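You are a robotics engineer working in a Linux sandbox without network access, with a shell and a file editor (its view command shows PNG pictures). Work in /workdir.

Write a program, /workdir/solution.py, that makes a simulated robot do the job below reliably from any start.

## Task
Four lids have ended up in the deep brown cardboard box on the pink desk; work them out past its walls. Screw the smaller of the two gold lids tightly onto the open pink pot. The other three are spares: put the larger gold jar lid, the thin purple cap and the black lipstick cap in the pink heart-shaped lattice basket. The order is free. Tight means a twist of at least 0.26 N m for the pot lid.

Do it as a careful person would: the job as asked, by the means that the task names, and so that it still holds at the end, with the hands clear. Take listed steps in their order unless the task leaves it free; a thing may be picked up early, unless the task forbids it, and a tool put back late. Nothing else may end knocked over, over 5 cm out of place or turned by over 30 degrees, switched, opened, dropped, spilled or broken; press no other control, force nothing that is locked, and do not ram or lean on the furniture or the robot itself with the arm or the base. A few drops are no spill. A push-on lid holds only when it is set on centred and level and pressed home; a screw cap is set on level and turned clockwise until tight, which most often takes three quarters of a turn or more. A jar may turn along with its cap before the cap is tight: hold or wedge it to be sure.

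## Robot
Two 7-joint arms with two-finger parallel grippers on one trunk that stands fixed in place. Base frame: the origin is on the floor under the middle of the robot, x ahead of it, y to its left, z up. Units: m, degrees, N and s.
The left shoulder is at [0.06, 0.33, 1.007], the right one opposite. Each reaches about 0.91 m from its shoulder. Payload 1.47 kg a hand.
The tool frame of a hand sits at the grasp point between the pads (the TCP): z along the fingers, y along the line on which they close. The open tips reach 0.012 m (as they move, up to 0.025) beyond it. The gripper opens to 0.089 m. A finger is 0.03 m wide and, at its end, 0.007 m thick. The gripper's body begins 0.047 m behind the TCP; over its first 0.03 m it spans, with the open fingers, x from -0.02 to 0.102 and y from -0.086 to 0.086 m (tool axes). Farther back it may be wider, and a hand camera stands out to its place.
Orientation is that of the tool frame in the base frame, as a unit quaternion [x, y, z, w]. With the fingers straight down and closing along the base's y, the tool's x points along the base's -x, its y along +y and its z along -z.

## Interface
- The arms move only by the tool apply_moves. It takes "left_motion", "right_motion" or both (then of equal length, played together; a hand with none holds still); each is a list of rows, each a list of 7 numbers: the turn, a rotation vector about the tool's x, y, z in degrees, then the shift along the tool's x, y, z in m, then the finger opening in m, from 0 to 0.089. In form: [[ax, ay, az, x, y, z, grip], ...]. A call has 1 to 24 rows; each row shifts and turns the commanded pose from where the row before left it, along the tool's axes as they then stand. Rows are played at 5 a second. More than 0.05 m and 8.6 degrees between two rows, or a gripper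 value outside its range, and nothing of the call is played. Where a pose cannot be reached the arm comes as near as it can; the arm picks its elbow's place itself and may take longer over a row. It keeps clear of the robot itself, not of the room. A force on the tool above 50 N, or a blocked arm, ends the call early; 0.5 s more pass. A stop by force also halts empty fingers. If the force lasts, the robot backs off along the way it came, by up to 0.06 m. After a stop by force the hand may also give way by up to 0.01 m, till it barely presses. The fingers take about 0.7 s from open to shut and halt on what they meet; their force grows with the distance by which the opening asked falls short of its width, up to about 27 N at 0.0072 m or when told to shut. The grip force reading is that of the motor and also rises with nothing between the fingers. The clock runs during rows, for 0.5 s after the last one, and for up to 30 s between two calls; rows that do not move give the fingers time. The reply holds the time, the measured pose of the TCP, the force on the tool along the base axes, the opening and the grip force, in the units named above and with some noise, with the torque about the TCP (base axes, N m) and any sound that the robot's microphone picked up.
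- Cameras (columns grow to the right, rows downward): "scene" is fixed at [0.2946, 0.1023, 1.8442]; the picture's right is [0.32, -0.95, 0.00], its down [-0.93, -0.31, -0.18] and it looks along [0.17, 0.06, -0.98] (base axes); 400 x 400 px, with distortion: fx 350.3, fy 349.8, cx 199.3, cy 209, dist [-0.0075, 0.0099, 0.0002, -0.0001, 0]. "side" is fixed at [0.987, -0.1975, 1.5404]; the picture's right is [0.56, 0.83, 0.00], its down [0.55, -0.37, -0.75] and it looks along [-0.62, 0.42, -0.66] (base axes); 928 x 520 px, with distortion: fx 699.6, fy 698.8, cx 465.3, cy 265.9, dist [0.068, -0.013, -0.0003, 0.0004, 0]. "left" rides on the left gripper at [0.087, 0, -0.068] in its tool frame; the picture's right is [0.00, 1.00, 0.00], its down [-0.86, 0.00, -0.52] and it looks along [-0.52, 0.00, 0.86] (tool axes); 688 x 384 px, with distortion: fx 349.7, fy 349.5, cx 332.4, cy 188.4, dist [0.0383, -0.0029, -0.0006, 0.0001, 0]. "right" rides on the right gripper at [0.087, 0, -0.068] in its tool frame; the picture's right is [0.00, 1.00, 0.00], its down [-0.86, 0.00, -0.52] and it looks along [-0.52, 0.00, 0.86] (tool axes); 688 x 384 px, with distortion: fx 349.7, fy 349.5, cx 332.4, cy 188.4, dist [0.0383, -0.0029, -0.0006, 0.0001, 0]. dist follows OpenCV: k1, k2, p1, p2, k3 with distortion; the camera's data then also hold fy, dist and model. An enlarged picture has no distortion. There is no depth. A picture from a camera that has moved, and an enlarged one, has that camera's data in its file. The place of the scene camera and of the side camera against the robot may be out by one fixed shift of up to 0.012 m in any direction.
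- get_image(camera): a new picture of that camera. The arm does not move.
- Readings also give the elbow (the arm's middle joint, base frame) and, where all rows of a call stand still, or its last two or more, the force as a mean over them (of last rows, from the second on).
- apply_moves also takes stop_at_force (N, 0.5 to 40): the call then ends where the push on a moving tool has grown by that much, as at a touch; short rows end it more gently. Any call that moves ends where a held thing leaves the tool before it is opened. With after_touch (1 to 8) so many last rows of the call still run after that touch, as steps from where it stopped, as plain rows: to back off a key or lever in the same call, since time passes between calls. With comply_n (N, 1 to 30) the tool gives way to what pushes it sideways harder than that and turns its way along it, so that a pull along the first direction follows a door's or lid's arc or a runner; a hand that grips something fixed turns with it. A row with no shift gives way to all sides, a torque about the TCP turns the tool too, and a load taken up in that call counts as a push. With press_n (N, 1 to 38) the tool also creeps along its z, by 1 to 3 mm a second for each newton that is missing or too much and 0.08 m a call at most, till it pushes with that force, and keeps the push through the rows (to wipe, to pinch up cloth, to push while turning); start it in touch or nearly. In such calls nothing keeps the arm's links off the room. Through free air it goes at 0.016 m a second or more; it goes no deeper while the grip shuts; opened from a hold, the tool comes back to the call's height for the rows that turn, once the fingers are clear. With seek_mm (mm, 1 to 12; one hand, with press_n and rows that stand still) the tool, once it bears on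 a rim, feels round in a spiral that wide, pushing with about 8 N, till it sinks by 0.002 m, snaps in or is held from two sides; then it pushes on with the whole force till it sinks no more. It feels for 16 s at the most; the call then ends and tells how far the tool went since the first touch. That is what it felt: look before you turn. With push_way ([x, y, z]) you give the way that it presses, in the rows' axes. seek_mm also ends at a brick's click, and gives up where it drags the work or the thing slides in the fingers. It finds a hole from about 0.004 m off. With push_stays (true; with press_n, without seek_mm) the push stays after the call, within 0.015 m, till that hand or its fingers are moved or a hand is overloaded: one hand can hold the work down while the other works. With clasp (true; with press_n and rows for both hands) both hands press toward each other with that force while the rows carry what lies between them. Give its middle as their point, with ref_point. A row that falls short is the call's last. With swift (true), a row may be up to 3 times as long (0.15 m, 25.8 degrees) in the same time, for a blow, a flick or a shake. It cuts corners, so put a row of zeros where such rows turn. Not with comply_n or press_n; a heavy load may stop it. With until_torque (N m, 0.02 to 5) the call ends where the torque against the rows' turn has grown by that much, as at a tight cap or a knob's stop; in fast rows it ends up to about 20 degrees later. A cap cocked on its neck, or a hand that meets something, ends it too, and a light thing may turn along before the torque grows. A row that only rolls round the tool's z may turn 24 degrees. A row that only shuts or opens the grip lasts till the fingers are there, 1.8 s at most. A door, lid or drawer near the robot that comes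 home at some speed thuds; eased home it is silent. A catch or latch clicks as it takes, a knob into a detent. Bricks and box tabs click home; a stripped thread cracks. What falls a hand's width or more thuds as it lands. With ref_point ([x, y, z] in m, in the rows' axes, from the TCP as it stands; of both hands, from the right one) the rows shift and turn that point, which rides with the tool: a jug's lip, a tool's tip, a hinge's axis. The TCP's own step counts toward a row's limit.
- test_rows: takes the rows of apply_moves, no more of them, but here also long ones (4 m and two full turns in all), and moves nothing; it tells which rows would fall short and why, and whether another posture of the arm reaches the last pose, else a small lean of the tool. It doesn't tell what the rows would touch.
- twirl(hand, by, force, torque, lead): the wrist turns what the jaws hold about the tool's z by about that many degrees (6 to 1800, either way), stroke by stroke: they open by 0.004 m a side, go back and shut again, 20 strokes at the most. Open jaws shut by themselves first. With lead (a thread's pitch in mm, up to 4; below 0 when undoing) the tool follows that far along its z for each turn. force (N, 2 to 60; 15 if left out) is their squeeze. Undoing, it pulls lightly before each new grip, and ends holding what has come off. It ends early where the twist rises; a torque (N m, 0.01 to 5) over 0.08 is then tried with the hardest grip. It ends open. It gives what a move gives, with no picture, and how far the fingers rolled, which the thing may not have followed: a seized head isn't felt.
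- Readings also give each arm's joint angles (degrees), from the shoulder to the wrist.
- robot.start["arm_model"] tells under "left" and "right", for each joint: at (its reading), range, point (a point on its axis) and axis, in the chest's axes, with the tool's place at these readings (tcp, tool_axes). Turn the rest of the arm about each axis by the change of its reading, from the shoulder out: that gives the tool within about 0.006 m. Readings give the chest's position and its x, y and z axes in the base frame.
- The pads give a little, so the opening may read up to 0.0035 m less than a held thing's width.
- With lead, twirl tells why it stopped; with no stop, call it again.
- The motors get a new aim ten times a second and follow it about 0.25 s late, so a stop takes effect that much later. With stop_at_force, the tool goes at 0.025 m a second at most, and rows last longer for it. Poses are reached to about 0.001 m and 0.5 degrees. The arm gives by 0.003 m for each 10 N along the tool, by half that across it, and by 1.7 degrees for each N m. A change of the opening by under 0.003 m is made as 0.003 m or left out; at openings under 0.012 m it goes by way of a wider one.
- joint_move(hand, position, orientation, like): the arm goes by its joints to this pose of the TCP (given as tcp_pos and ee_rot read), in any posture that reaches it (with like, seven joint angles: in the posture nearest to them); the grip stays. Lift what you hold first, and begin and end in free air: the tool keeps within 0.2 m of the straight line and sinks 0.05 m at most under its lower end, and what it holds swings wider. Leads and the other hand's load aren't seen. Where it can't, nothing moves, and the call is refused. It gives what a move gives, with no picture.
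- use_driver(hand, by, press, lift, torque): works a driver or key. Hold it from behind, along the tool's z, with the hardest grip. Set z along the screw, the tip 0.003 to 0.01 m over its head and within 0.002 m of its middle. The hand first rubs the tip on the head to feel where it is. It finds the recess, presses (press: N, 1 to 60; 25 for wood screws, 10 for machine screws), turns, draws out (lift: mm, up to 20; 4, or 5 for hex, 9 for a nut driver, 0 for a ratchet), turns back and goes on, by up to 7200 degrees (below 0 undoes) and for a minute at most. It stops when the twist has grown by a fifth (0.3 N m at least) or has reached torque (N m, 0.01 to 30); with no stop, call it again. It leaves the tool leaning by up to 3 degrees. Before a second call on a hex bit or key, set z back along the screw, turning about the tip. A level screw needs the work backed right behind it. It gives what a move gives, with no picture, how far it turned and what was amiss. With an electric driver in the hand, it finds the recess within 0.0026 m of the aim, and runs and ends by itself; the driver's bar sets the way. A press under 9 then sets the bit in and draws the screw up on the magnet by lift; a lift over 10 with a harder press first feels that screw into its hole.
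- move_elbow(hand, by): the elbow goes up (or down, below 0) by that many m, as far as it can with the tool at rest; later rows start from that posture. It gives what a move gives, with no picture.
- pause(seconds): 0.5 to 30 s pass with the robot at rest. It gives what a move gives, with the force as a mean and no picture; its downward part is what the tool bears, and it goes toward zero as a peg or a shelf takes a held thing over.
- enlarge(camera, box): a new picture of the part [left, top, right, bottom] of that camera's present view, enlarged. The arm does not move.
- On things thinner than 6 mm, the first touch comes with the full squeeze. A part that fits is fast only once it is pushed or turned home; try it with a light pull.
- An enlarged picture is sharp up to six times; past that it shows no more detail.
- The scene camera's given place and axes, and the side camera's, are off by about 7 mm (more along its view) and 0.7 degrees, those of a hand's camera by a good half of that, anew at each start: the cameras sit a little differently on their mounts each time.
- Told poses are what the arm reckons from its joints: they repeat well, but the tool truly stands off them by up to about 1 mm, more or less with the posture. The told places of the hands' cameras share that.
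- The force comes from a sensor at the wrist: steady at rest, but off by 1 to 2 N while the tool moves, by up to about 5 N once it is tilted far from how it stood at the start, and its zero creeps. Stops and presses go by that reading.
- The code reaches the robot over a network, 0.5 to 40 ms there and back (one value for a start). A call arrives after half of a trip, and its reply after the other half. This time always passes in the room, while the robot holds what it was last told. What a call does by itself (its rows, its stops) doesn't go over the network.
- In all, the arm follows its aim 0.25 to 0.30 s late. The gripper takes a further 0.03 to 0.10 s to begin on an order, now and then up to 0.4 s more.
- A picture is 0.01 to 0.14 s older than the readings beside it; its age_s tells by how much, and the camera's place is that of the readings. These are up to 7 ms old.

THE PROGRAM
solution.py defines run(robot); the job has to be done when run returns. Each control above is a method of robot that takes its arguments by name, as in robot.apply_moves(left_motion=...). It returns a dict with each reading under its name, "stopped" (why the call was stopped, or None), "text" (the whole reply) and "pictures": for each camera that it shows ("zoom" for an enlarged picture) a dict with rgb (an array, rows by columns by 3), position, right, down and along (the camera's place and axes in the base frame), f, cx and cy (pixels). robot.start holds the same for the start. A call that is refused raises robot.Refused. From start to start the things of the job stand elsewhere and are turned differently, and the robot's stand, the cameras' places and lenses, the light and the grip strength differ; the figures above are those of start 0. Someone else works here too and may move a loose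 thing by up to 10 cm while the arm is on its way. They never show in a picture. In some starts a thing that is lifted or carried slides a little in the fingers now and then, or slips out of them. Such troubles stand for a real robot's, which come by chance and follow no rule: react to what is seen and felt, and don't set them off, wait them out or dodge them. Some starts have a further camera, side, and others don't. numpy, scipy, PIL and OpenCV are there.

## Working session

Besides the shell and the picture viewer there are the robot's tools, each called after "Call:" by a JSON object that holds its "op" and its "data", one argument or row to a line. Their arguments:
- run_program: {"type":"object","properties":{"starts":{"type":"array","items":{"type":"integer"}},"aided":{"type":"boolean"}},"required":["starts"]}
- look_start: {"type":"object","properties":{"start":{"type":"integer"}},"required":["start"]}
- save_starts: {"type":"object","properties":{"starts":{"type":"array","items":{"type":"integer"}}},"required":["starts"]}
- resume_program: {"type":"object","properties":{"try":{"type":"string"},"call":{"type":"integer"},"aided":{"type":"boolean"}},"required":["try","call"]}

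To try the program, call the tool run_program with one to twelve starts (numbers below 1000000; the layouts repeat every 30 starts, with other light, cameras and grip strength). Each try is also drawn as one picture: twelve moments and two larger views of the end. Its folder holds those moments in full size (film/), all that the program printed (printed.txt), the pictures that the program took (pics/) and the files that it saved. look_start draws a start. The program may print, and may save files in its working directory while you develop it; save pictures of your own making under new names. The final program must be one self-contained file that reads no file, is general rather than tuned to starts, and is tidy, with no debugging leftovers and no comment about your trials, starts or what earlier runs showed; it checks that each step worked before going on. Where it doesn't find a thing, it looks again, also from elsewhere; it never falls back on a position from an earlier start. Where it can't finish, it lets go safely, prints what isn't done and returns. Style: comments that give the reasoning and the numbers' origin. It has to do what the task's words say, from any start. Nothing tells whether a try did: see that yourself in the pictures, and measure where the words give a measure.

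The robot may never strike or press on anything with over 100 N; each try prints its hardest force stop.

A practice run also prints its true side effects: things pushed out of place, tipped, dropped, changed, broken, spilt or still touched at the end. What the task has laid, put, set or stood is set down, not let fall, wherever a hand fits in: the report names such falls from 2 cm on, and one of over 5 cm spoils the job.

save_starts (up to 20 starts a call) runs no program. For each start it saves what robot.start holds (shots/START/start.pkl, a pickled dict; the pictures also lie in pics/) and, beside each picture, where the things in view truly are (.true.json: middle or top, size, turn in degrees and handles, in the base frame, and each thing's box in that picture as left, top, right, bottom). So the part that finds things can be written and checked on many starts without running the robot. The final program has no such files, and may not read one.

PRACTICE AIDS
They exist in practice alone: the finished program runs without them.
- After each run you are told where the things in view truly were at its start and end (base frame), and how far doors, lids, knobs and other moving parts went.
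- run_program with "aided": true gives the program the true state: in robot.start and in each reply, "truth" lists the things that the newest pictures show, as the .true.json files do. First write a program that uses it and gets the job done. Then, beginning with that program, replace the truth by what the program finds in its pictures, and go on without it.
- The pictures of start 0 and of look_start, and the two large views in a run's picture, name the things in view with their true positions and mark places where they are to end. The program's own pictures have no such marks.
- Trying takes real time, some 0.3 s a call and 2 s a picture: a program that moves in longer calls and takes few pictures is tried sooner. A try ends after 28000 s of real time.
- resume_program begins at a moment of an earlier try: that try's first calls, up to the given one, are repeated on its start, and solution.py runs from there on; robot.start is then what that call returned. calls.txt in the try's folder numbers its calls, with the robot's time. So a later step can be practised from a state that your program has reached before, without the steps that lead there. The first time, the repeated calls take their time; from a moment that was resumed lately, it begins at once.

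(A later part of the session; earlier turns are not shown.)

Call:
{"op": "run_program", "data": {
  "starts": [60,61,62,63,64,65,66,67,68,69,70,71]
}}

```text
start 60: the program ran to its end; ended at 446 s after 258 calls; force stops 0; side effects: none; picture: runs/030_start60/film.png
truly, at the start (base frame, m): rose balm pot middle [0.397, -0.086, 0.797], turned 96.0 degrees; jar lid middle [0.595, 0.07, 0.786], turned -90.0 degrees; lattice basket top [0.663, 0.387, 0.779], turned -90.0 degrees; lipstick cap middle [0.535, 0.02, 0.8], turned -90.0 degrees; marker cap middle [0.525, 0.08, 0.808], turned -90.0 degrees; finger ring middle [0.479, 0.251, 0.798], turned -79.0 degrees; finger ring middle [0.477, 0.282, 0.798], turned -84.0 degrees; finger ring middle [0.477, 0.313, 0.798], turned -93.0 degrees; gold hair clip middle [0.395, 0.232, 0.78], turned -2.0 degrees; finger ring middle [0.477, 0.344, 0.798], turned -94.0 degrees; finger ring middle [0.518, 0.284, 0.798], turned -81.0 degrees; finger ring middle [0.522, 0.257, 0.798], turned -82.0 degrees; finger ring middle [0.519, 0.314, 0.798], turned -80.0 degrees; finger ring middle [0.475, 0.371, 0.798], turned -78.0 degrees; finger ring middle [0.514, 0.347, 0.798], turned -79.0 degrees; ring tray middle [0.496, 0.329, 0.791], turned -87.0 degrees
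truly, at the end (base frame, m): rose balm pot middle [0.398, -0.085, 0.797], turned 87.0 degrees; jar lid middle [0.664, 0.403, 0.786], turned 62.0 degrees; lattice basket top [0.662, 0.388, 0.779], turned -90.0 degrees; lipstick cap middle [0.682, 0.352, 0.8], turned 91.0 degrees; marker cap middle [0.657, 0.354, 0.808], turned 89.0 degrees; finger ring middle [0.477, 0.344, 0.798], turned -94.0 degrees; finger ring middle [0.477, 0.313, 0.798], turned -93.0 degrees; finger ring middle [0.475, 0.371, 0.798], turned -78.0 degrees; finger ring middle [0.477, 0.282, 0.798], turned -84.0 degrees; finger ring middle [0.471, 0.402, 0.798], turned -88.0 degrees; finger ring middle [0.479, 0.251, 0.798], turned -79.0 degrees; gold hair clip middle [0.395, 0.232, 0.78], turned -2.0 degrees; finger ring middle [0.514, 0.347, 0.798], turned -79.0 degrees; finger ring middle [0.512, 0.372, 0.798], turned -92.0 degrees; finger ring middle [0.519, 0.314, 0.798], turned -80.0 degrees; finger ring middle [0.518, 0.284, 0.798], turned -81.0 degrees
truly, parts that move: pink desk upper left drawer slides from 0 (shut) to 220 (open) mm: 0 at the start, 0 to 0 on the way, 0 at the end; card terminal ok key slides from 0 (shut) to 3 (open) mm: -0 at the start, -0 to -0 on the way, -0 at the end; calculator clear key slides from 0 (shut) to 3 (open) mm: -0 at the start, -0 to -0 on the way, -0 at the end; calculator one key slides from 0 (shut) to 3 (open) mm: -0 at the start, -0 to -0 on the way, -0 at the end; calculator four key slides from 0 (shut) to 3 (open) mm: -0 at the start, -0 to -0 on the way, -0 at the end; calculator seven key slides from 0 (shut) to 3 (open) mm: -0 at the start, -0 to -0 on the way, -0 at the end; calculator zero key slides from 0 (shut) to 3 (open) mm: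 -0 at the start, -0 to -0 on the way, -0 at the end; calculator two key slides from 0 (shut) to 3 (open) mm: -0 at the start, -0 to -0 on the way, -0 at the end
the pot lid is screwed on with a twist of 0.41 N m

start 61: the program ran to its end; ended at 692 s after 473 calls; force stops 0; side effects: none; picture: runs/030_start61/film.png
truly, at the start (base frame, m): rose balm pot middle [0.441, -0.032, 0.797], turned 54.0 degrees; jar lid middle [0.645, 0.02, 0.786], turned -90.0 degrees; lattice basket top [0.713, 0.337, 0.779], turned -90.0 degrees; lipstick cap middle [0.585, -0.03, 0.8], turned -90.0 degrees; marker cap middle [0.575, 0.03, 0.808], turned -90.0 degrees; gold hair clip middle [0.445, 0.182, 0.78], turned -2.0 degrees; finger ring middle [0.529, 0.201, 0.798], turned -79.0 degrees; finger ring middle [0.527, 0.232, 0.798], turned -84.0 degrees; finger ring middle [0.527, 0.263, 0.798], turned -93.0 degrees; finger ring middle [0.527, 0.294, 0.798], turned -94.0 degrees; finger ring middle [0.572, 0.207, 0.798], turned -82.0 degrees; finger ring middle [0.568, 0.234, 0.798], turned -81.0 degrees; finger ring middle [0.525, 0.321, 0.798], turned -78.0 degrees; finger ring middle [0.569, 0.264, 0.798], turned -80.0 degrees; open mailing box middle [0.62, -0.03, 0.82], turned -90.0 degrees; ring tray middle [0.546, 0.279, 0.791], turned -87.0 degrees
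truly, at the end (base frame, m): rose balm pot middle [0.445, -0.03, 0.797], turned 41.0 degrees; jar lid middle [0.645, 0.02, 0.786], turned -90.0 degrees; lattice basket top [0.713, 0.337, 0.779], turned -90.0 degrees; lipstick cap middle [0.715, 0.331, 0.8], turned 59.0 degrees; marker cap middle [0.716, 0.377, 0.808], turned 58.0 degrees; finger ring middle [0.521, 0.351, 0.798], turned -88.0 degrees; finger ring middle [0.525, 0.321, 0.798], turned -78.0 degrees; finger ring middle [0.527, 0.294, 0.798], turned -94.0 degrees; finger ring middle [0.527, 0.263, 0.798], turned -93.0 degrees
truly, parts that move: card terminal ok key slides from 0 (shut) to 3 (open) mm: -0 at the start, -0 to -0 on the way, -0 at the end; calculator seven key slides from 0 (shut) to 3 (open) mm: -0 at the start, -0 to -0 on the way, -0 at the end; calculator clear key slides from 0 (shut) to 3 (open) mm: -0 at the start, -0 to -0 on the way, -0 at the end; calculator one key slides from 0 (shut) to 3 (open) mm: -0 at the start, -0 to -0 on the way, -0 at the end; calculator four key slides from 0 (shut) to 3 (open) mm: -0 at the start, -0 to -0 on the way, -0 at the end; calculator zero key slides from 0 (shut) to 3 (open) mm: -0 at the start, -0 to -0 on the way, -0 at the end; calculator two key slides from 0 (shut) to 3 (open) mm: -0 at the start, -0 to -0 on the way, -0 at the end; calculator five key slides from 0 (shut) to 3 (open) mm: -0 at the start, -0 to -0 on the way, -0 at the end
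put the jar lid in the basket: the basket is not to be seen on the desk
put the purple cap in the basket: the basket is not to be seen on the desk
put the lipstick cap in the basket: the basket is not to be seen on the desk
screw the lid onto the pot: the right arm cannot take up the planned pose
screw the lid onto the pot: the right arm cannot take up the planned pose
screw the lid onto the pot: the right arm cannot take up the planned pose
screw the lid onto the pot: the right arm cannot take up the planned pose
put the jar lid in the basket: the basket is not to be seen on the desk
the pot lid is screwed on with a twist of 0.39 N m
NOT DONE: put the jar lid in the basket

start 62: the program ran to its end; ended at 673 s after 497 calls; force stops 0; side effects: none; picture: runs/030_start62/film.png
truly, at the start (base frame, m): rose balm pot middle [0.407, -0.121, 0.797], turned -46.0 degrees; jar lid middle [0.595, 0.02, 0.786], turned -90.0 degrees; lattice basket top [0.663, 0.337, 0.779], turned -90.0 degrees; lipstick cap middle [0.535, -0.03, 0.8], turned -90.0 degrees; marker cap middle [0.525, 0.03, 0.808], turned -90.0 degrees; gold hair clip middle [0.395, 0.182, 0.78], turned -2.0 degrees; finger ring middle [0.479, 0.201, 0.798], turned -79.0 degrees; finger ring middle [0.477, 0.232, 0.798], turned -84.0 degrees; finger ring middle [0.477, 0.263, 0.798], turned -93.0 degrees; finger ring middle [0.477, 0.294, 0.798], turned -94.0 degrees; finger ring middle [0.522, 0.207, 0.798], turned -82.0 degrees; finger ring middle [0.518, 0.234, 0.798], turned -81.0 degrees; finger ring middle [0.519, 0.264, 0.798], turned -80.0 degrees; finger ring middle [0.475, 0.321, 0.798], turned -78.0 degrees; ring tray middle [0.496, 0.279, 0.791], turned -87.0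 degrees; finger ring middle [0.514, 0.297, 0.798], turned -79.0 degrees
truly, at the end (base frame, m): rose balm pot middle [0.415, -0.126, 0.797], turned -70.0 degrees; jar lid middle [0.595, 0.02, 0.786], turned -90.0 degrees; lattice basket top [0.663, 0.337, 0.779], turned -90.0 degrees; lipstick cap middle [0.535, -0.03, 0.8], turned -90.0 degrees; marker cap middle [0.525, 0.03, 0.808], turned -90.0 degrees; finger ring middle [0.471, 0.352, 0.798], turned -88.0 degrees; finger ring middle [0.475, 0.321, 0.798], turned -78.0 degrees; finger ring middle [0.477, 0.294, 0.798], turned -94.0 degrees; finger ring middle [0.477, 0.263, 0.798], turned -93.0 degrees; finger ring middle [0.477, 0.232, 0.798], turned -84.0 degrees; finger ring middle [0.512, 0.322, 0.798], turned -92.0 degrees; pot lid middle [0.415, -0.126, 0.817], turned -47.0 degrees; finger ring middle [0.513, 0.354, 0.798], turned -86.0 degrees; finger ring middle [0.514, 0.297, 0.798], turned -79.0 degrees; finger ring middle [0.479, 0.201, 0.798], turned -79.0 degrees; ring tray middle [0.496, 0.279, 0.791], turned -87.0 degrees
truly, parts that move: pink desk upper left drawer slides from 0 (shut) to 220 (open) mm: 0 at the start, 0 to 0 on the way, 0 at the end; card terminal ok key slides from 0 (shut) to 3 (open) mm: -0 at the start, -0 to -0 on the way, -0 at the end; calculator seven key slides from 0 (shut) to 3 (open) mm: -0 at the start, -0 to -0 on the way, -0 at the end; calculator clear key slides from 0 (shut) to 3 (open) mm: -0 at the start, -0 to -0 on the way, -0 at the end; calculator one key slides from 0 (shut) to 3 (open) mm: -0 at the start, -0 to -0 on the way, -0 at the end; calculator four key slides from 0 (shut) to 3 (open) mm: -0 at the start, -0 to -0 on the way, -0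 at the end; calculator zero key slides from 0 (shut) to 3 (open) mm: -0 at the start, -0 to -0 on the way, -0 at the end; calculator two key slides from 0 (shut) to 3 (open) mm: -0 at the start, -0 to -0 on the way, -0 at the end
put the jar lid in the basket: the basket is not to be seen on the desk
put the purple cap in the basket: the basket is not to be seen on the desk
put the lipstick cap in the basket: the basket is not to be seen on the desk
screw the lid onto the pot: the pot lid slipped out of the fingers
the pot lid is screwed on with a twist of 0.40 N m
put the jar lid in the basket: the basket is not to be seen on the desk
put the purple cap in the basket: the basket is not to be seen on the desk
put the lipstick cap in the basket: the basket is not to be seen on the desk
NOT DONE: put the jar lid in the basket
NOT DONE: put the purple cap in the basket
NOT DONE: put the lipstick cap in the basket

start 63: the program ran to its end; ended at 459 s after 265 calls; force stops 0; side effects: none; picture: runs/030_start63/film.png
truly, at the start (base frame, m): rose balm pot middle [0.367, 0.03, 0.797], turned -108.0 degrees; jar lid middle [0.545, 0.07, 0.786], turned -90.0 degrees; lattice basket top [0.613, 0.387, 0.779], turned -90.0 degrees; lipstick cap middle [0.485, 0.02, 0.8], turned -90.0 degrees; marker cap middle [0.475, 0.08, 0.808], turned -90.0 degrees; open mailing box middle [0.52, 0.02, 0.82], turned -90.0 degrees; pot lid middle [0.55, -0.04, 0.786], turned -90.0 degrees; finger ring middle [0.429, 0.252, 0.798], turned -79.0 degrees; gold hair clip middle [0.345, 0.232, 0.78], turned -2.0 degrees; finger ring middle [0.427, 0.282, 0.798], turned -84.0 degrees; finger ring middle [0.427, 0.313, 0.798], turned -93.0 degrees; finger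 ring middle [0.427, 0.344, 0.798], turned -94.0 degrees; finger ring middle [0.472, 0.257, 0.798], turned -82.0 degrees; finger ring middle [0.468, 0.284, 0.798], turned -81.0 degrees; finger ring middle [0.469, 0.314, 0.798], turned -80.0 degrees; finger ring middle [0.425, 0.371, 0.798], turned -78.0 degrees
truly, at the end (base frame, m): rose balm pot middle [0.37, 0.029, 0.797], turned -122.0 degrees; jar lid middle [0.609, 0.403, 0.786], turned 65.0 degrees; lattice basket top [0.611, 0.388, 0.779], turned -89.0 degrees; lipstick cap middle [0.616, 0.425, 0.814], turned 96.0 degrees; marker cap middle [0.611, 0.352, 0.808], turned 71.0 degrees; finger ring middle [0.427, 0.344, 0.798], turned -94.0 degrees; finger ring middle [0.427, 0.313, 0.798], turned -93.0 degrees; finger ring middle [0.425, 0.371, 0.798], turned -78.0 degrees; finger ring middle [0.427, 0.282, 0.798], turned -84.0 degrees; finger ring middle [0.421, 0.402, 0.798], turned -88.0 degrees; finger ring middle [0.429, 0.252, 0.798], turned -79.0 degrees; finger ring middle [0.463, 0.347, 0.798], turned -79.0 degrees; finger ring middle [0.462, 0.372, 0.798], turned -92.0 degrees; finger ring middle [0.469, 0.314, 0.798], turned -80.0 degrees; finger ring middle [0.468, 0.284, 0.798], turned -81.0 degrees; ring tray middle [0.446, 0.329, 0.791], turned -87.0 degrees
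truly, parts that move: card terminal ok key slides from 0 (shut) to 3 (open) mm: -0 at the start, -0 to -0 on the way, -0 at the end; calculator seven key slides from 0 (shut) to 3 (open) mm: -0 at the start, -0 to -0 on the way, -0 at the end; calculator clear key slides from 0 (shut) to 3 (open) mm: -0 at the start, -0 to -0 on the way, -0 at the end; calculator one key slides from 0 (shut) to 3 (open) mm: -0 at the start, -0 to -0 on the way, -0 at the end; calculator four key slides from 0 (shut) to 3 (open) mm: -0 at the start, -0 to -0 on the way, -0 at the end; calculator zero key slides from 0 (shut) to 3 (open) mm: -0 at the start, -0 to -0 on the way, -0 at the end; calculator two key slides from 0 (shut) to 3 (open) mm: -0 at the start, -0 to -0 on the way, -0 at the end; calculator five key slides from 0 (shut) to 3 (open) mm: -0 at the start, -0 to -0 on the way, -0 at the end
the pot lid is screwed on with a twist of 0.39 N m

start 64: the program ran to its end; ended at 456 s after 263 calls; force stops 0; side effects: none; picture: runs/030_start64/film.png
truly, at the start (base frame, m): rose balm pot middle [0.363, 0.025, 0.797], turned -162.0 degrees; jar lid middle [0.545, 0.07, 0.786], turned -90.0 degrees; lattice basket top [0.613, 0.387, 0.779], turned -90.0 degrees; lipstick cap middle [0.485, 0.02, 0.8], turned -90.0 degrees; marker cap middle [0.475, 0.08, 0.808], turned -90.0 degrees; finger ring middle [0.429, 0.252, 0.798], turned -79.0 degrees; gold hair clip middle [0.345, 0.232, 0.78], turned -2.0 degrees; finger ring middle [0.427, 0.282, 0.798], turned -84.0 degrees; finger ring middle [0.472, 0.257, 0.798], turned -82.0 degrees; finger ring middle [0.427, 0.313, 0.798], turned -93.0 degrees; finger ring middle [0.468, 0.284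, 0.798], turned -81.0 degrees; open mailing box middle [0.52, 0.02, 0.82], turned -90.0 degrees; finger ring middle [0.427, 0.344, 0.798], turned -94.0 degrees; finger ring middle [0.469, 0.314, 0.798], turned -80.0 degrees; pot lid middle [0.55, -0.04, 0.786], turned -90.0 degrees; ring tray middle [0.446, 0.329, 0.791], turned -87.0 degrees
truly, at the end (base frame, m): rose balm pot middle [0.363, 0.026, 0.797], turned -167.0 degrees; jar lid middle [0.612, 0.402, 0.786], turned 61.0 degrees; lattice basket top [0.611, 0.388, 0.779], turned -90.0 degrees; lipstick cap middle [0.626, 0.351, 0.8], turned 66.0 degrees; marker cap middle [0.601, 0.353, 0.808], turned 86.0 degrees; finger ring middle [0.427, 0.344, 0.798], turned -94.0 degrees; finger ring middle [0.427, 0.313, 0.798], turned -93.0 degrees; finger ring middle [0.425, 0.371, 0.798], turned -78.0 degrees; finger ring middle [0.427, 0.282, 0.798], turned -84.0 degrees; finger ring middle [0.421, 0.402, 0.798], turned -88.0 degrees; finger ring middle [0.429, 0.252, 0.798], turned -79.0 degrees; finger ring middle [0.463, 0.347, 0.798], turned -79.0 degrees; finger ring middle [0.462, 0.372, 0.798], turned -92.0 degrees; finger ring middle [0.469, 0.314, 0.798], turned -80.0 degrees; finger ring middle [0.468, 0.284, 0.798], turned -81.0 degrees; ring tray middle [0.446, 0.329, 0.791], turned -87.0 degrees
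truly, parts that move: pink desk upper left drawer slides from 0 (shut) to 220 (open) mm: 0 at the start, 0 to 0 on the way, 0 at the end; card terminal ok key slides from 0 (shut) to 3 (open) mm: -0 at the start, -0 to -0 on the way, -0 at the end; calculator clear key slides from 0 (shut) to 3 (open) mm: -0 at the start, -0 to -0 on the way, -0 at the end; calculator one key slides from 0 (shut) to 3 (open) mm: -0 at the start, -0 to -0 on the way, -0 at the end; calculator four key slides from 0 (shut) to 3 (open) mm: -0 at the start, -0 to -0 on the way, -0 at the end; calculator seven key slides from 0 (shut) to 3 (open) mm: -0 at the start, -0 to -0 on the way, -0 at the end; calculator zero key slides from 0 (shut) to 3 (open) mm: -0 at the start, -0 to -0 on the way, -0 at the end; calculator two key slides from 0 (shut) to 3 (open) mm: -0 at the start, -0 to -0 on the way, -0 at the end
the pot lid is screwed on with a twist of 0.39 N m

start 65: the program ran to its end; ended at 601 s after 360 calls; force stops 0; side effects: none; picture: runs/030_start65/film.png
truly, at the start (base frame, m): rose balm pot middle [0.466, 0.038, 0.797], turned -59.0 degrees; jar lid middle [0.645, -0.03, 0.786], turned -90.0 degrees; lattice basket top [0.713, 0.287, 0.779], turned -90.0 degrees; lipstick cap middle [0.585, -0.08, 0.8], turned -90.0 degrees; marker cap middle [0.575, -0.02, 0.808], turned -90.0 degrees; gold hair clip middle [0.445, 0.132, 0.78], turned -2.0 degrees; finger ring middle [0.527, 0.182, 0.798], turned -84.0 degrees; finger ring middle [0.527, 0.213, 0.798], turned -93.0 degrees; finger ring middle [0.529, 0.151, 0.798], turned -79.0 degrees; finger ring middle [0.527, 0.244, 0.798], turned -94.0 degrees; finger ring middle [0.525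, 0.271, 0.798], turned -78.0 degrees; finger ring middle [0.521, 0.301, 0.798], turned -88.0 degrees; finger ring middle [0.568, 0.184, 0.798], turned -81.0 degrees; ring tray middle [0.546, 0.229, 0.791], turned -87.0 degrees; finger ring middle [0.569, 0.214, 0.798], turned -80.0 degrees; finger ring middle [0.564, 0.247, 0.798], turned -79.0 degrees
truly, at the end (base frame, m): rose balm pot middle [0.469, 0.039, 0.797], turned -64.0 degrees; jar lid middle [0.716, 0.251, 0.81], turned 179.0 degrees; lattice basket top [0.718, 0.288, 0.779], turned -91.0 degrees; lipstick cap middle [0.722, 0.284, 0.8], turned 87.0 degrees; marker cap middle [0.722, 0.326, 0.808], turned 66.0 degrees; finger ring middle [0.521, 0.301, 0.798], turned -88.0 degrees; finger ring middle [0.525, 0.271, 0.798], turned -78.0 degrees; finger ring middle [0.527, 0.244, 0.798], turned -94.0 degrees
truly, parts that move: calculator seven key slides from 0 (shut) to 3 (open) mm: -0 at the start, -0 to -0 on the way, -0 at the end; card terminal ok key slides from 0 (shut) to 3 (open) mm: -0 at the start, -0 to -0 on the way, -0 at the end; calculator clear key slides from 0 (shut) to 3 (open) mm: -0 at the start, -0 to -0 on the way, -0 at the end; calculator one key slides from 0 (shut) to 3 (open) mm: -0 at the start, -0 to -0 on the way, -0 at the end; calculator four key slides from 0 (shut) to 3 (open) mm: -0 at the start, -0 to -0 on the way, -0 at the end; calculator zero key slides from 0 (shut) to 3 (open) mm: -0 at the start, -0 to -0 on the way, -0 at the end; calculator two key slides from 0 (shut) to 3 (open) mm: -0 at the start, -0 to -0 on the way, -0 at the end; calculator five key slides from 0 (shut) to 3 (open) mm: -0 at the start, -0 to -0 on the way, -0 at the end
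put the jar lid in the basket: the basket is not to be seen on the desk
the pot lid is screwed on with a twist of 0.39 N m
put the jar lid in the basket: the jar lid slipped out of the fingers
put the jar lid in the basket: the jar lid slipped out of the fingers

start 66: the program ran to its end; ended at 441 s after 253 calls; force stops 0; side effects: none; picture: runs/030_start66/film.png
truly, at the start (base frame, m): rose balm pot middle [0.413, -0.103, 0.797], turned -87.0 degrees; jar lid middle [0.595, -0.03, 0.786], turned -90.0 degrees; lattice basket top [0.663, 0.287, 0.779], turned -90.0 degrees; lipstick cap middle [0.535, -0.08, 0.8], turned -90.0 degrees; marker cap middle [0.525, -0.02, 0.808], turned -90.0 degrees; pot lid middle [0.6, -0.14, 0.786], turned -90.0 degrees; finger ring middle [0.479, 0.152, 0.798], turned -79.0 degrees; finger ring middle [0.477, 0.182, 0.798], turned -84.0 degrees; gold hair clip middle [0.395, 0.132, 0.78], turned -2.0 degrees; open mailing box middle [0.57, -0.08, 0.82], turned -90.0 degrees; finger ring middle [0.477, 0.213, 0.798], turned -93.0 degrees; finger ring middle [0.477, 0.244, 0.798], turned -94.0 degrees; finger ring middle [0.518, 0.184, 0.798], turned -81.0 degrees; finger ring middle [0.522, 0.157, 0.798], turned -82.0 degrees; finger ring middle [0.475, 0.271, 0.798], turned -78.0 degrees; finger ring middle [0.519, 0.214, 0.798], turned -80.0 degrees
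truly, at the end (base frame, m): rose balm pot middle [0.415, -0.101, 0.797], turned -91.0 degrees; jar lid middle [0.658, 0.301, 0.786], turned 62.0 degrees; lattice basket top [0.66, 0.288, 0.779], turned -89.0 degrees; lipstick cap middle [0.661, 0.324, 0.814], turned 66.0 degrees; marker cap middle [0.658, 0.247, 0.808], turned 60.0 degrees; finger ring middle [0.471, 0.302, 0.798], turned -88.0 degrees; finger ring middle [0.475, 0.271, 0.798], turned -78.0 degrees; finger ring middle [0.477, 0.244, 0.798], turned -94.0 degrees; finger ring middle [0.513, 0.305, 0.798], turned -86.0 degrees; finger ring middle [0.477, 0.213, 0.798], turned -93.0 degrees; finger ring middle [0.512, 0.272, 0.798], turned -92.0 degrees; finger ring middle [0.513, 0.247, 0.798], turned -79.0 degrees; finger ring middle [0.477, 0.182, 0.798], turned -84.0 degrees; pot lid middle [0.415, -0.101, 0.817], turned -63.0 degrees
truly, parts that move: pink desk upper left drawer slides from 0 (shut) to 220 (open) mm: 0 at the start, 0 to 0 on the way, 0 at the end; card terminal ok key slides from 0 (shut) to 3 (open) mm: -0 at the start, -0 to -0 on the way, -0 at the end; calculator seven key slides from 0 (shut) to 3 (open) mm: -0 at the start, -0 to -0 on the way, -0 at the end; calculator clear key slides from 0 (shut) to 3 (open) mm: -0 at the start, -0 to -0 on the way, -0 at the end; calculator one key slides from 0 (shut) to 3 (open) mm: -0 at the start, -0 to -0 on the way, -0 at the end; calculator four key slides from 0 (shut) to 3 (open) mm: -0 at the start, -0 to -0 on the way, -0 at the end; calculator zero key slides from 0 (shut) to 3 (open) mm: -0 at the start, -0 to -0 on the way, -0 at the end; calculator two key slides from 0 (shut) to 3 (open) mm: -0 at the start, -0 to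 -0 on the way, -0 at the end
the pot lid is screwed on with a twist of 0.42 N m

start 67: the program ran to its end; ended at 431 s after 242 calls; force stops 0; side effects: none; picture: runs/030_start67/film.png
truly, at the start (base frame, m): rose balm pot middle [0.41, 0.152, 0.797], turned -96.0 degrees; jar lid middle [0.595, 0.07, 0.786], turned -90.0 degrees; lattice basket top [0.663, 0.387, 0.779], turned -90.0 degrees; lipstick cap middle [0.535, 0.02, 0.8], turned -90.0 degrees; marker cap middle [0.525, 0.08, 0.808], turned -90.0 degrees; open mailing box middle [0.57, 0.02, 0.82], turned -90.0 degrees; pot lid middle [0.6, -0.04, 0.786], turned -90.0 degrees; gold hair clip middle [0.395, 0.232, 0.78], turned -2.0 degrees; finger ring middle [0.479, 0.251, 0.798], turned -79.0 degrees; finger ring middle [0.477, 0.282, 0.798], turned -84.0 degrees; finger ring middle [0.477, 0.313, 0.798], turned -93.0 degrees; finger ring middle [0.522, 0.257, 0.798], turned -82.0 degrees; finger ring middle [0.518, 0.284, 0.798], turned -81.0 degrees; finger ring middle [0.477, 0.344, 0.798], turned -94.0 degrees; finger ring middle [0.519, 0.314, 0.798], turned -80.0 degrees; finger ring middle [0.475, 0.371, 0.798], turned -78.0 degrees
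truly, at the end (base frame, m): rose balm pot middle [0.414, 0.153, 0.797], turned -113.0 degrees; jar lid middle [0.664, 0.4, 0.786], turned 58.0 degrees; lattice basket top [0.664, 0.383, 0.779], turned -90.0 degrees; lipstick cap middle [0.686, 0.347, 0.8], turned 78.0 degrees; marker cap middle [0.661, 0.349, 0.808], turned 55.0 degrees; finger ring middle [0.477, 0.344, 0.798], turned -94.0 degrees; finger ring middle [0.477, 0.313, 0.798], turned -93.0 degrees; pot lid middle [0.414, 0.153, 0.817], turned 59.0 degrees; finger ring middle [0.475, 0.371, 0.798], turned -78.0 degrees; finger ring middle [0.477, 0.282, 0.798], turned -84.0 degrees; finger ring middle [0.471, 0.402, 0.798], turned -88.0 degrees; finger ring middle [0.479, 0.251, 0.798], turned -79.0 degrees; gold hair clip middle [0.395, 0.232, 0.78], turned -2.0 degrees; finger ring middle [0.514, 0.347, 0.798], turned -79.0 degrees; finger ring middle [0.512, 0.372, 0.798], turned -92.0 degrees; finger ring middle [0.519, 0.314, 0.798], turned -80.0 degrees
truly, parts that move: card terminal ok key slides from 0 (shut) to 3 (open) mm: -0 at the start, -0 to -0 on the way, -0 at the end; calculator seven key slides from 0 (shut) to 3 (open) mm: -0 at the start, -0 to -0 on the way, -0 at the end; calculator clear key slides from 0 (shut) to 3 (open) mm: -0 at the start, -0 to -0 on the way, -0 at the end; calculator one key slides from 0 (shut) to 3 (open) mm: -0 at the start, -0 to -0 on the way, -0 at the end; calculator four key slides from 0 (shut) to 3 (open) mm: -0 at the start, -0 to -0 on the way, -0 at the end; calculator zero key slides from 0 (shut) to 3 (open) mm: -0 at the start, -0 to -0 on the way, -0 at the end; calculator two key slides from 0 (shut) to 3 (open) mm: -0 at the start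, -0 to -0 on the way, -0 at the end; calculator five key slides from 0 (shut) to 3 (open) mm: -0 at the start, -0 to -0 on the way, -0 at the end
the pot lid is screwed on with a twist of 0.38 N m

start 68: the program ran to its end; ended at 425 s after 246 calls; force stops 0; side effects: none; picture: runs/030_start68/film.png
truly, at the start (base frame, m): rose balm pot middle [0.445, -0.074, 0.797], turned -56.0 degrees; jar lid middle [0.645, -0.03, 0.786], turned -90.0 degrees; lattice basket top [0.713, 0.287, 0.779], turned -90.0 degrees; lipstick cap middle [0.585, -0.08, 0.8], turned -90.0 degrees; marker cap middle [0.575, -0.02, 0.808], turned -90.0 degrees; gold hair clip middle [0.445, 0.132, 0.78], turned -2.0 degrees; finger ring middle [0.529, 0.151, 0.798], turned -79.0 degrees; finger ring middle [0.527, 0.182, 0.798], turned -84.0 degrees; finger ring middle [0.527, 0.213, 0.798], turned -93.0 degrees; finger ring middle [0.527, 0.244, 0.798], turned -94.0 degrees; finger ring middle [0.525, 0.271, 0.798], turned -78.0 degrees; finger ring middle [0.568, 0.184, 0.798], turned -81.0 degrees; finger ring middle [0.572, 0.157, 0.798], turned -82.0 degrees; finger ring middle [0.521, 0.301, 0.798], turned -88.0 degrees; finger ring middle [0.569, 0.214, 0.798], turned -80.0 degrees; ring tray middle [0.546, 0.229, 0.791], turned -87.0 degrees
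truly, at the end (base frame, m): rose balm pot middle [0.449, -0.073, 0.797], turned -60.0 degrees; jar lid middle [0.714, 0.305, 0.786], turned 62.0 degrees; lattice basket top [0.713, 0.287, 0.779], turned -90.0 degrees; lipstick cap middle [0.718, 0.321, 0.814], turned 85.0 degrees; marker cap middle [0.711, 0.255, 0.808], turned 76.0 degrees; finger ring middle [0.521, 0.301, 0.798], turned -88.0 degrees; finger ring middle [0.525, 0.271, 0.798], turned -78.0 degrees; finger ring middle [0.527, 0.244, 0.798], turned -94.0 degrees
truly, parts that move: card terminal ok key slides from 0 (shut) to 3 (open) mm: -0 at the start, -0 to -0 on the way, -0 at the end; calculator clear key slides from 0 (shut) to 3 (open) mm: -0 at the start, -0 to -0 on the way, -0 at the end; calculator one key slides from 0 (shut) to 3 (open) mm: -0 at the start, -0 to -0 on the way, -0 at the end; calculator four key slides from 0 (shut) to 3 (open) mm: -0 at the start, -0 to -0 on the way, -0 at the end; calculator seven key slides from 0 (shut) to 3 (open) mm: -0 at the start, -0 to -0 on the way, -0 at the end; calculator zero key slides from 0 (shut) to 3 (open) mm: -0 at the start, -0 to -0 on the way, -0 at the end; calculator two key slides from 0 (shut) to 3 (open) mm: -0 at the start, -0 to -0 on the way, -0 at the end; calculator five key slides from 0 (shut) to 3 (open) mm: -0 at the start, -0 to -0 on the way, -0 at the end
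the pot lid is screwed on with a twist of 0.42 N m

start 69: the program ran to its end; ended at 449 s after 261 calls; force stops 0; side effects: none; picture: runs/030_start69/film.png
truly, at the start (base frame, m): rose balm pot middle [0.376, -0.036, 0.797], turned 148.0 degrees; jar lid middle [0.545, 0.07, 0.786], turned -90.0 degrees; lattice basket top [0.613, 0.387, 0.779], turned -90.0 degrees; lipstick cap middle [0.485, 0.02, 0.8], turned -90.0 degrees; marker cap middle [0.475, 0.08, 0.808], turned -90.0 degrees; finger ring middle [0.429, 0.251, 0.798], turned -79.0 degrees; finger ring middle [0.427, 0.282, 0.798], turned -84.0 degrees; finger ring middle [0.427, 0.313, 0.798], turned -93.0 degrees; finger ring middle [0.468, 0.284, 0.798], turned -81.0 degrees; finger ring middle [0.472, 0.257, 0.798], turned -82.0 degrees; finger ring middle [0.427, 0.344, 0.798], turned -94.0 degrees; finger ring middle [0.469, 0.314, 0.798], turned -80.0 degrees; finger ring middle [0.425, 0.371, 0.798], turned -78.0 degrees; finger ring middle [0.464, 0.347, 0.798], turned -79.0 degrees; gold hair clip middle [0.345, 0.232, 0.78], turned -2.0 degrees; ring tray middle [0.446, 0.329, 0.791], turned -87.0 degrees
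truly, at the end (base frame, m): rose balm pot middle [0.379, -0.036, 0.797], turned 145.0 degrees; jar lid middle [0.612, 0.405, 0.786], turned 58.0 degrees; lattice basket top [0.613, 0.387, 0.779], turned -90.0 degrees; lipstick cap middle [0.629, 0.349, 0.8], turned 111.0 degrees; marker cap middle [0.604, 0.354, 0.808], turned 84.0 degrees; finger ring middle [0.427, 0.344, 0.798], turned -94.0 degrees; finger ring middle [0.427, 0.313, 0.798], turned -93.0 degrees; finger ring middle [0.425, 0.371, 0.798], turned -78.0 degrees; finger ring middle [0.427, 0.282, 0.798], turned -84.0 degrees; finger ring middle [0.421, 0.402, 0.798], turned -88.0 degrees; finger ring middle [0.429, 0.251, 0.798], turned -79.0 degrees; finger ring middle [0.464, 0.347, 0.798], turned -79.0 degrees; finger ring middle [0.462, 0.372, 0.798], turned -92.0 degrees; finger ring middle [0.469, 0.314, 0.798], turned -80.0 degrees; finger ring middle [0.468, 0.284, 0.798], turned -81.0 degrees; ring tray middle [0.446, 0.329, 0.791], turned -87.0 degrees
truly, parts that move: card terminal ok key slides from 0 (shut) to 3 (open) mm: -0 at the start, -0 to -0 on the way, -0 at the end; calculator seven key slides from 0 (shut) to 3 (open) mm: -0 at the start, -0 to -0 on the way, -0 at the end; calculator four key slides from 0 (shut) to 3 (open) mm: -0 at the start, -0 to -0 on the way, -0 at the end; calculator clear key slides from 0 (shut) to 3 (open) mm: -0 at the start, -0 to -0 on the way, -0 at the end; calculator one key slides from 0 (shut) to 3 (open) mm: -0 at the start, -0 to -0 on the way, -0 at the end; calculator zero key slides from 0 (shut) to 3 (open) mm: -0 at the start, -0 to -0 on the way, -0 at the end; calculator two key slides from 0 (shut) to 3 (open) mm: -0 at the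 start, -0 to -0 on the way, -0 at the end; calculator five key slides from 0 (shut) to 3 (open) mm: -0 at the start, -0 to -0 on the way, -0 at the end
the pot lid is screwed on with a twist of 0.41 N m

start 70: the program ran to its end; ended at 869 s after 501 calls; force stops 0; side effects: none; picture: runs/030_start70/film.png
truly, at the start (base frame, m): rose balm pot middle [0.552, -0.189, 0.797], turned 122.0 degrees; jar lid middle [0.745, -0.13, 0.786], turned -90.0 degrees; lattice basket top [0.813, 0.187, 0.779], turned -90.0 degrees; lipstick cap middle [0.685, -0.18, 0.8], turned -90.0 degrees; marker cap middle [0.675, -0.12, 0.808], turned -90.0 degrees; gold hair clip middle [0.545, 0.032, 0.78], turned -2.0 degrees; finger ring middle [0.627, 0.082, 0.798], turned -84.0 degrees; finger ring middle [0.629, 0.051, 0.798], turned -79.0 degrees; finger ring middle [0.627, 0.113, 0.798], turned -93.0 degrees; finger ring middle [0.627, 0.144, 0.798], turned -94.0 degrees; finger ring middle [0.625, 0.171, 0.798], turned -78.0 degrees; finger ring middle [0.621, 0.201, 0.798], turned -88.0 degrees; ring tray middle [0.646, 0.129, 0.791], turned -87.0 degrees; finger ring middle [0.668, 0.084, 0.798], turned -81.0 degrees; finger ring middle [0.672, 0.057, 0.798], turned -82.0 degrees; finger ring middle [0.669, 0.114, 0.798], turned -80.0 degrees
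truly, at the end (base frame, m): rose balm pot middle [0.546, -0.187, 0.797], turned 102.0 degrees; jar lid middle [0.815, 0.22, 0.786], turned 80.0 degrees; lattice basket top [0.813, 0.188, 0.779], turned -91.0 degrees; lipstick cap middle [0.838, 0.165, 0.8], turned 71.0 degrees; marker cap middle [0.778, 0.162, 0.787], turned 0.0 degrees
truly, parts that move: calculator clear key slides from 0 (shut) to 3 (open) mm: -0 at the start, -0 to -0 on the way, -0 at the end; calculator one key slides from 0 (shut) to 3 (open) mm: -0 at the start, -0 to -0 on the way, -0 at the end; calculator four key slides from 0 (shut) to 3 (open) mm: -0 at the start, -0 to -0 on the way, -0 at the end; calculator seven key slides from 0 (shut) to 3 (open) mm: -0 at the start, -0 to -0 on the way, -0 at the end; calculator zero key slides from 0 (shut) to 3 (open) mm: -0 at the start, -0 to -0 on the way, -0 at the end; calculator two key slides from 0 (shut) to 3 (open) mm: -0 at the start, -0 to -0 on the way, -0 at the end; calculator five key slides from 0 (shut) to 3 (open) mm: -0 at the start, -0 to -0 on the way, -0 at the end; calculator eight key slides from 0 (shut) to 3 (open) mm: -0 at the start, -0 to -0 on the way, -0 at the end
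put the purple cap in the basket: the purple cap slipped out of the fingers
screw the lid onto the pot: the holding hand missed the pot
screw the lid onto the pot: the holding hand missed the pot
screw the lid onto the pot: the holding hand missed the pot
screw the lid onto the pot: the holding hand missed the pot
screw the lid onto the pot: the pot lid slipped out of the fingers
the pot lid is screwed on with a twist of 0.42 N m

start 71: the program ran to its end; ended at 430 s after 245 calls; force stops 0; side effects: none; picture: runs/030_start71/film.png
truly, at the start (base frame, m): rose balm pot middle [0.35, 0.038, 0.797], turned 158.0 degrees; jar lid middle [0.545, 0.07, 0.786], turned -90.0 degrees; lattice basket top [0.613, 0.387, 0.779], turned -90.0 degrees; lipstick cap middle [0.485, 0.02, 0.8], turned -90.0 degrees; marker cap middle [0.475, 0.08, 0.808], turned -90.0 degrees; open mailing box middle [0.52, 0.02, 0.82], turned -90.0 degrees; finger ring middle [0.429, 0.252, 0.798], turned -79.0 degrees; gold hair clip middle [0.345, 0.232, 0.78], turned -2.0 degrees; finger ring middle [0.427, 0.282, 0.798], turned -84.0 degrees; finger ring middle [0.427, 0.313, 0.798], turned -93.0 degrees; pot lid middle [0.55, -0.04, 0.786], turned -90.0 degrees; finger ring middle [0.472, 0.257, 0.798], turned -82.0 degrees; finger ring middle [0.427, 0.344, 0.798], turned -94.0 degrees; finger ring middle [0.468, 0.284, 0.798], turned -81.0 degrees; finger ring middle [0.469, 0.314, 0.798], turned -80.0 degrees; finger ring middle [0.425, 0.371, 0.798], turned -78.0 degrees
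truly, at the end (base frame, m): rose balm pot middle [0.351, 0.04, 0.797], turned 145.0 degrees; jar lid middle [0.611, 0.402, 0.786], turned 61.0 degrees; lattice basket top [0.612, 0.387, 0.779], turned -90.0 degrees; lipstick cap middle [0.628, 0.35, 0.8], turned 75.0 degrees; marker cap middle [0.603, 0.353, 0.808], turned 76.0 degrees; finger ring middle [0.427, 0.344, 0.798], turned -94.0 degrees; finger ring middle [0.427, 0.313, 0.798], turned -93.0 degrees; finger ring middle [0.425, 0.371, 0.798], turned -78.0 degrees; finger ring middle [0.427, 0.282, 0.798], turned -84.0 degrees; finger ring middle [0.421, 0.402, 0.798], turned -88.0 degrees; finger ring middle [0.429, 0.252, 0.798], turned -79.0 degrees; finger ring middle [0.463, 0.347, 0.798], turned -79.0 degrees; finger ring middle [0.462, 0.372, 0.798], turned -92.0 degrees; finger ring middle [0.469, 0.314, 0.798], turned -80.0 degrees; finger ring middle [0.468, 0.284, 0.798], turned -81.0 degrees; ring tray middle [0.446, 0.329, 0.791], turned -87.0 degrees
truly, parts that move: card terminal ok key slides from 0 (shut) to 3 (open) mm: -0 at the start, -0 to -0 on the way, -0 at the end; calculator seven key slides from 0 (shut) to 3 (open) mm: -0 at the start, -0 to -0 on the way, -0 at the end; calculator clear key slides from 0 (shut) to 3 (open) mm: -0 at the start, -0 to -0 on the way, -0 at the end; calculator one key slides from 0 (shut) to 3 (open) mm: -0 at the start, -0 to -0 on the way, -0 at the end; calculator four key slides from 0 (shut) to 3 (open) mm: -0 at the start, -0 to -0 on the way, -0 at the end; calculator zero key slides from 0 (shut) to 3 (open) mm: -0 at the start, -0 to -0 on the way, -0 at the end; calculator two key slides from 0 (shut) to 3 (open) mm: -0 at the start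, -0 to -0 on the way, -0 at the end; calculator five key slides from 0 (shut) to 3 (open) mm: -0 at the start, -0 to -0 on the way, -0 at the end
the pot lid is screwed on with a twist of 0.39 N m
```

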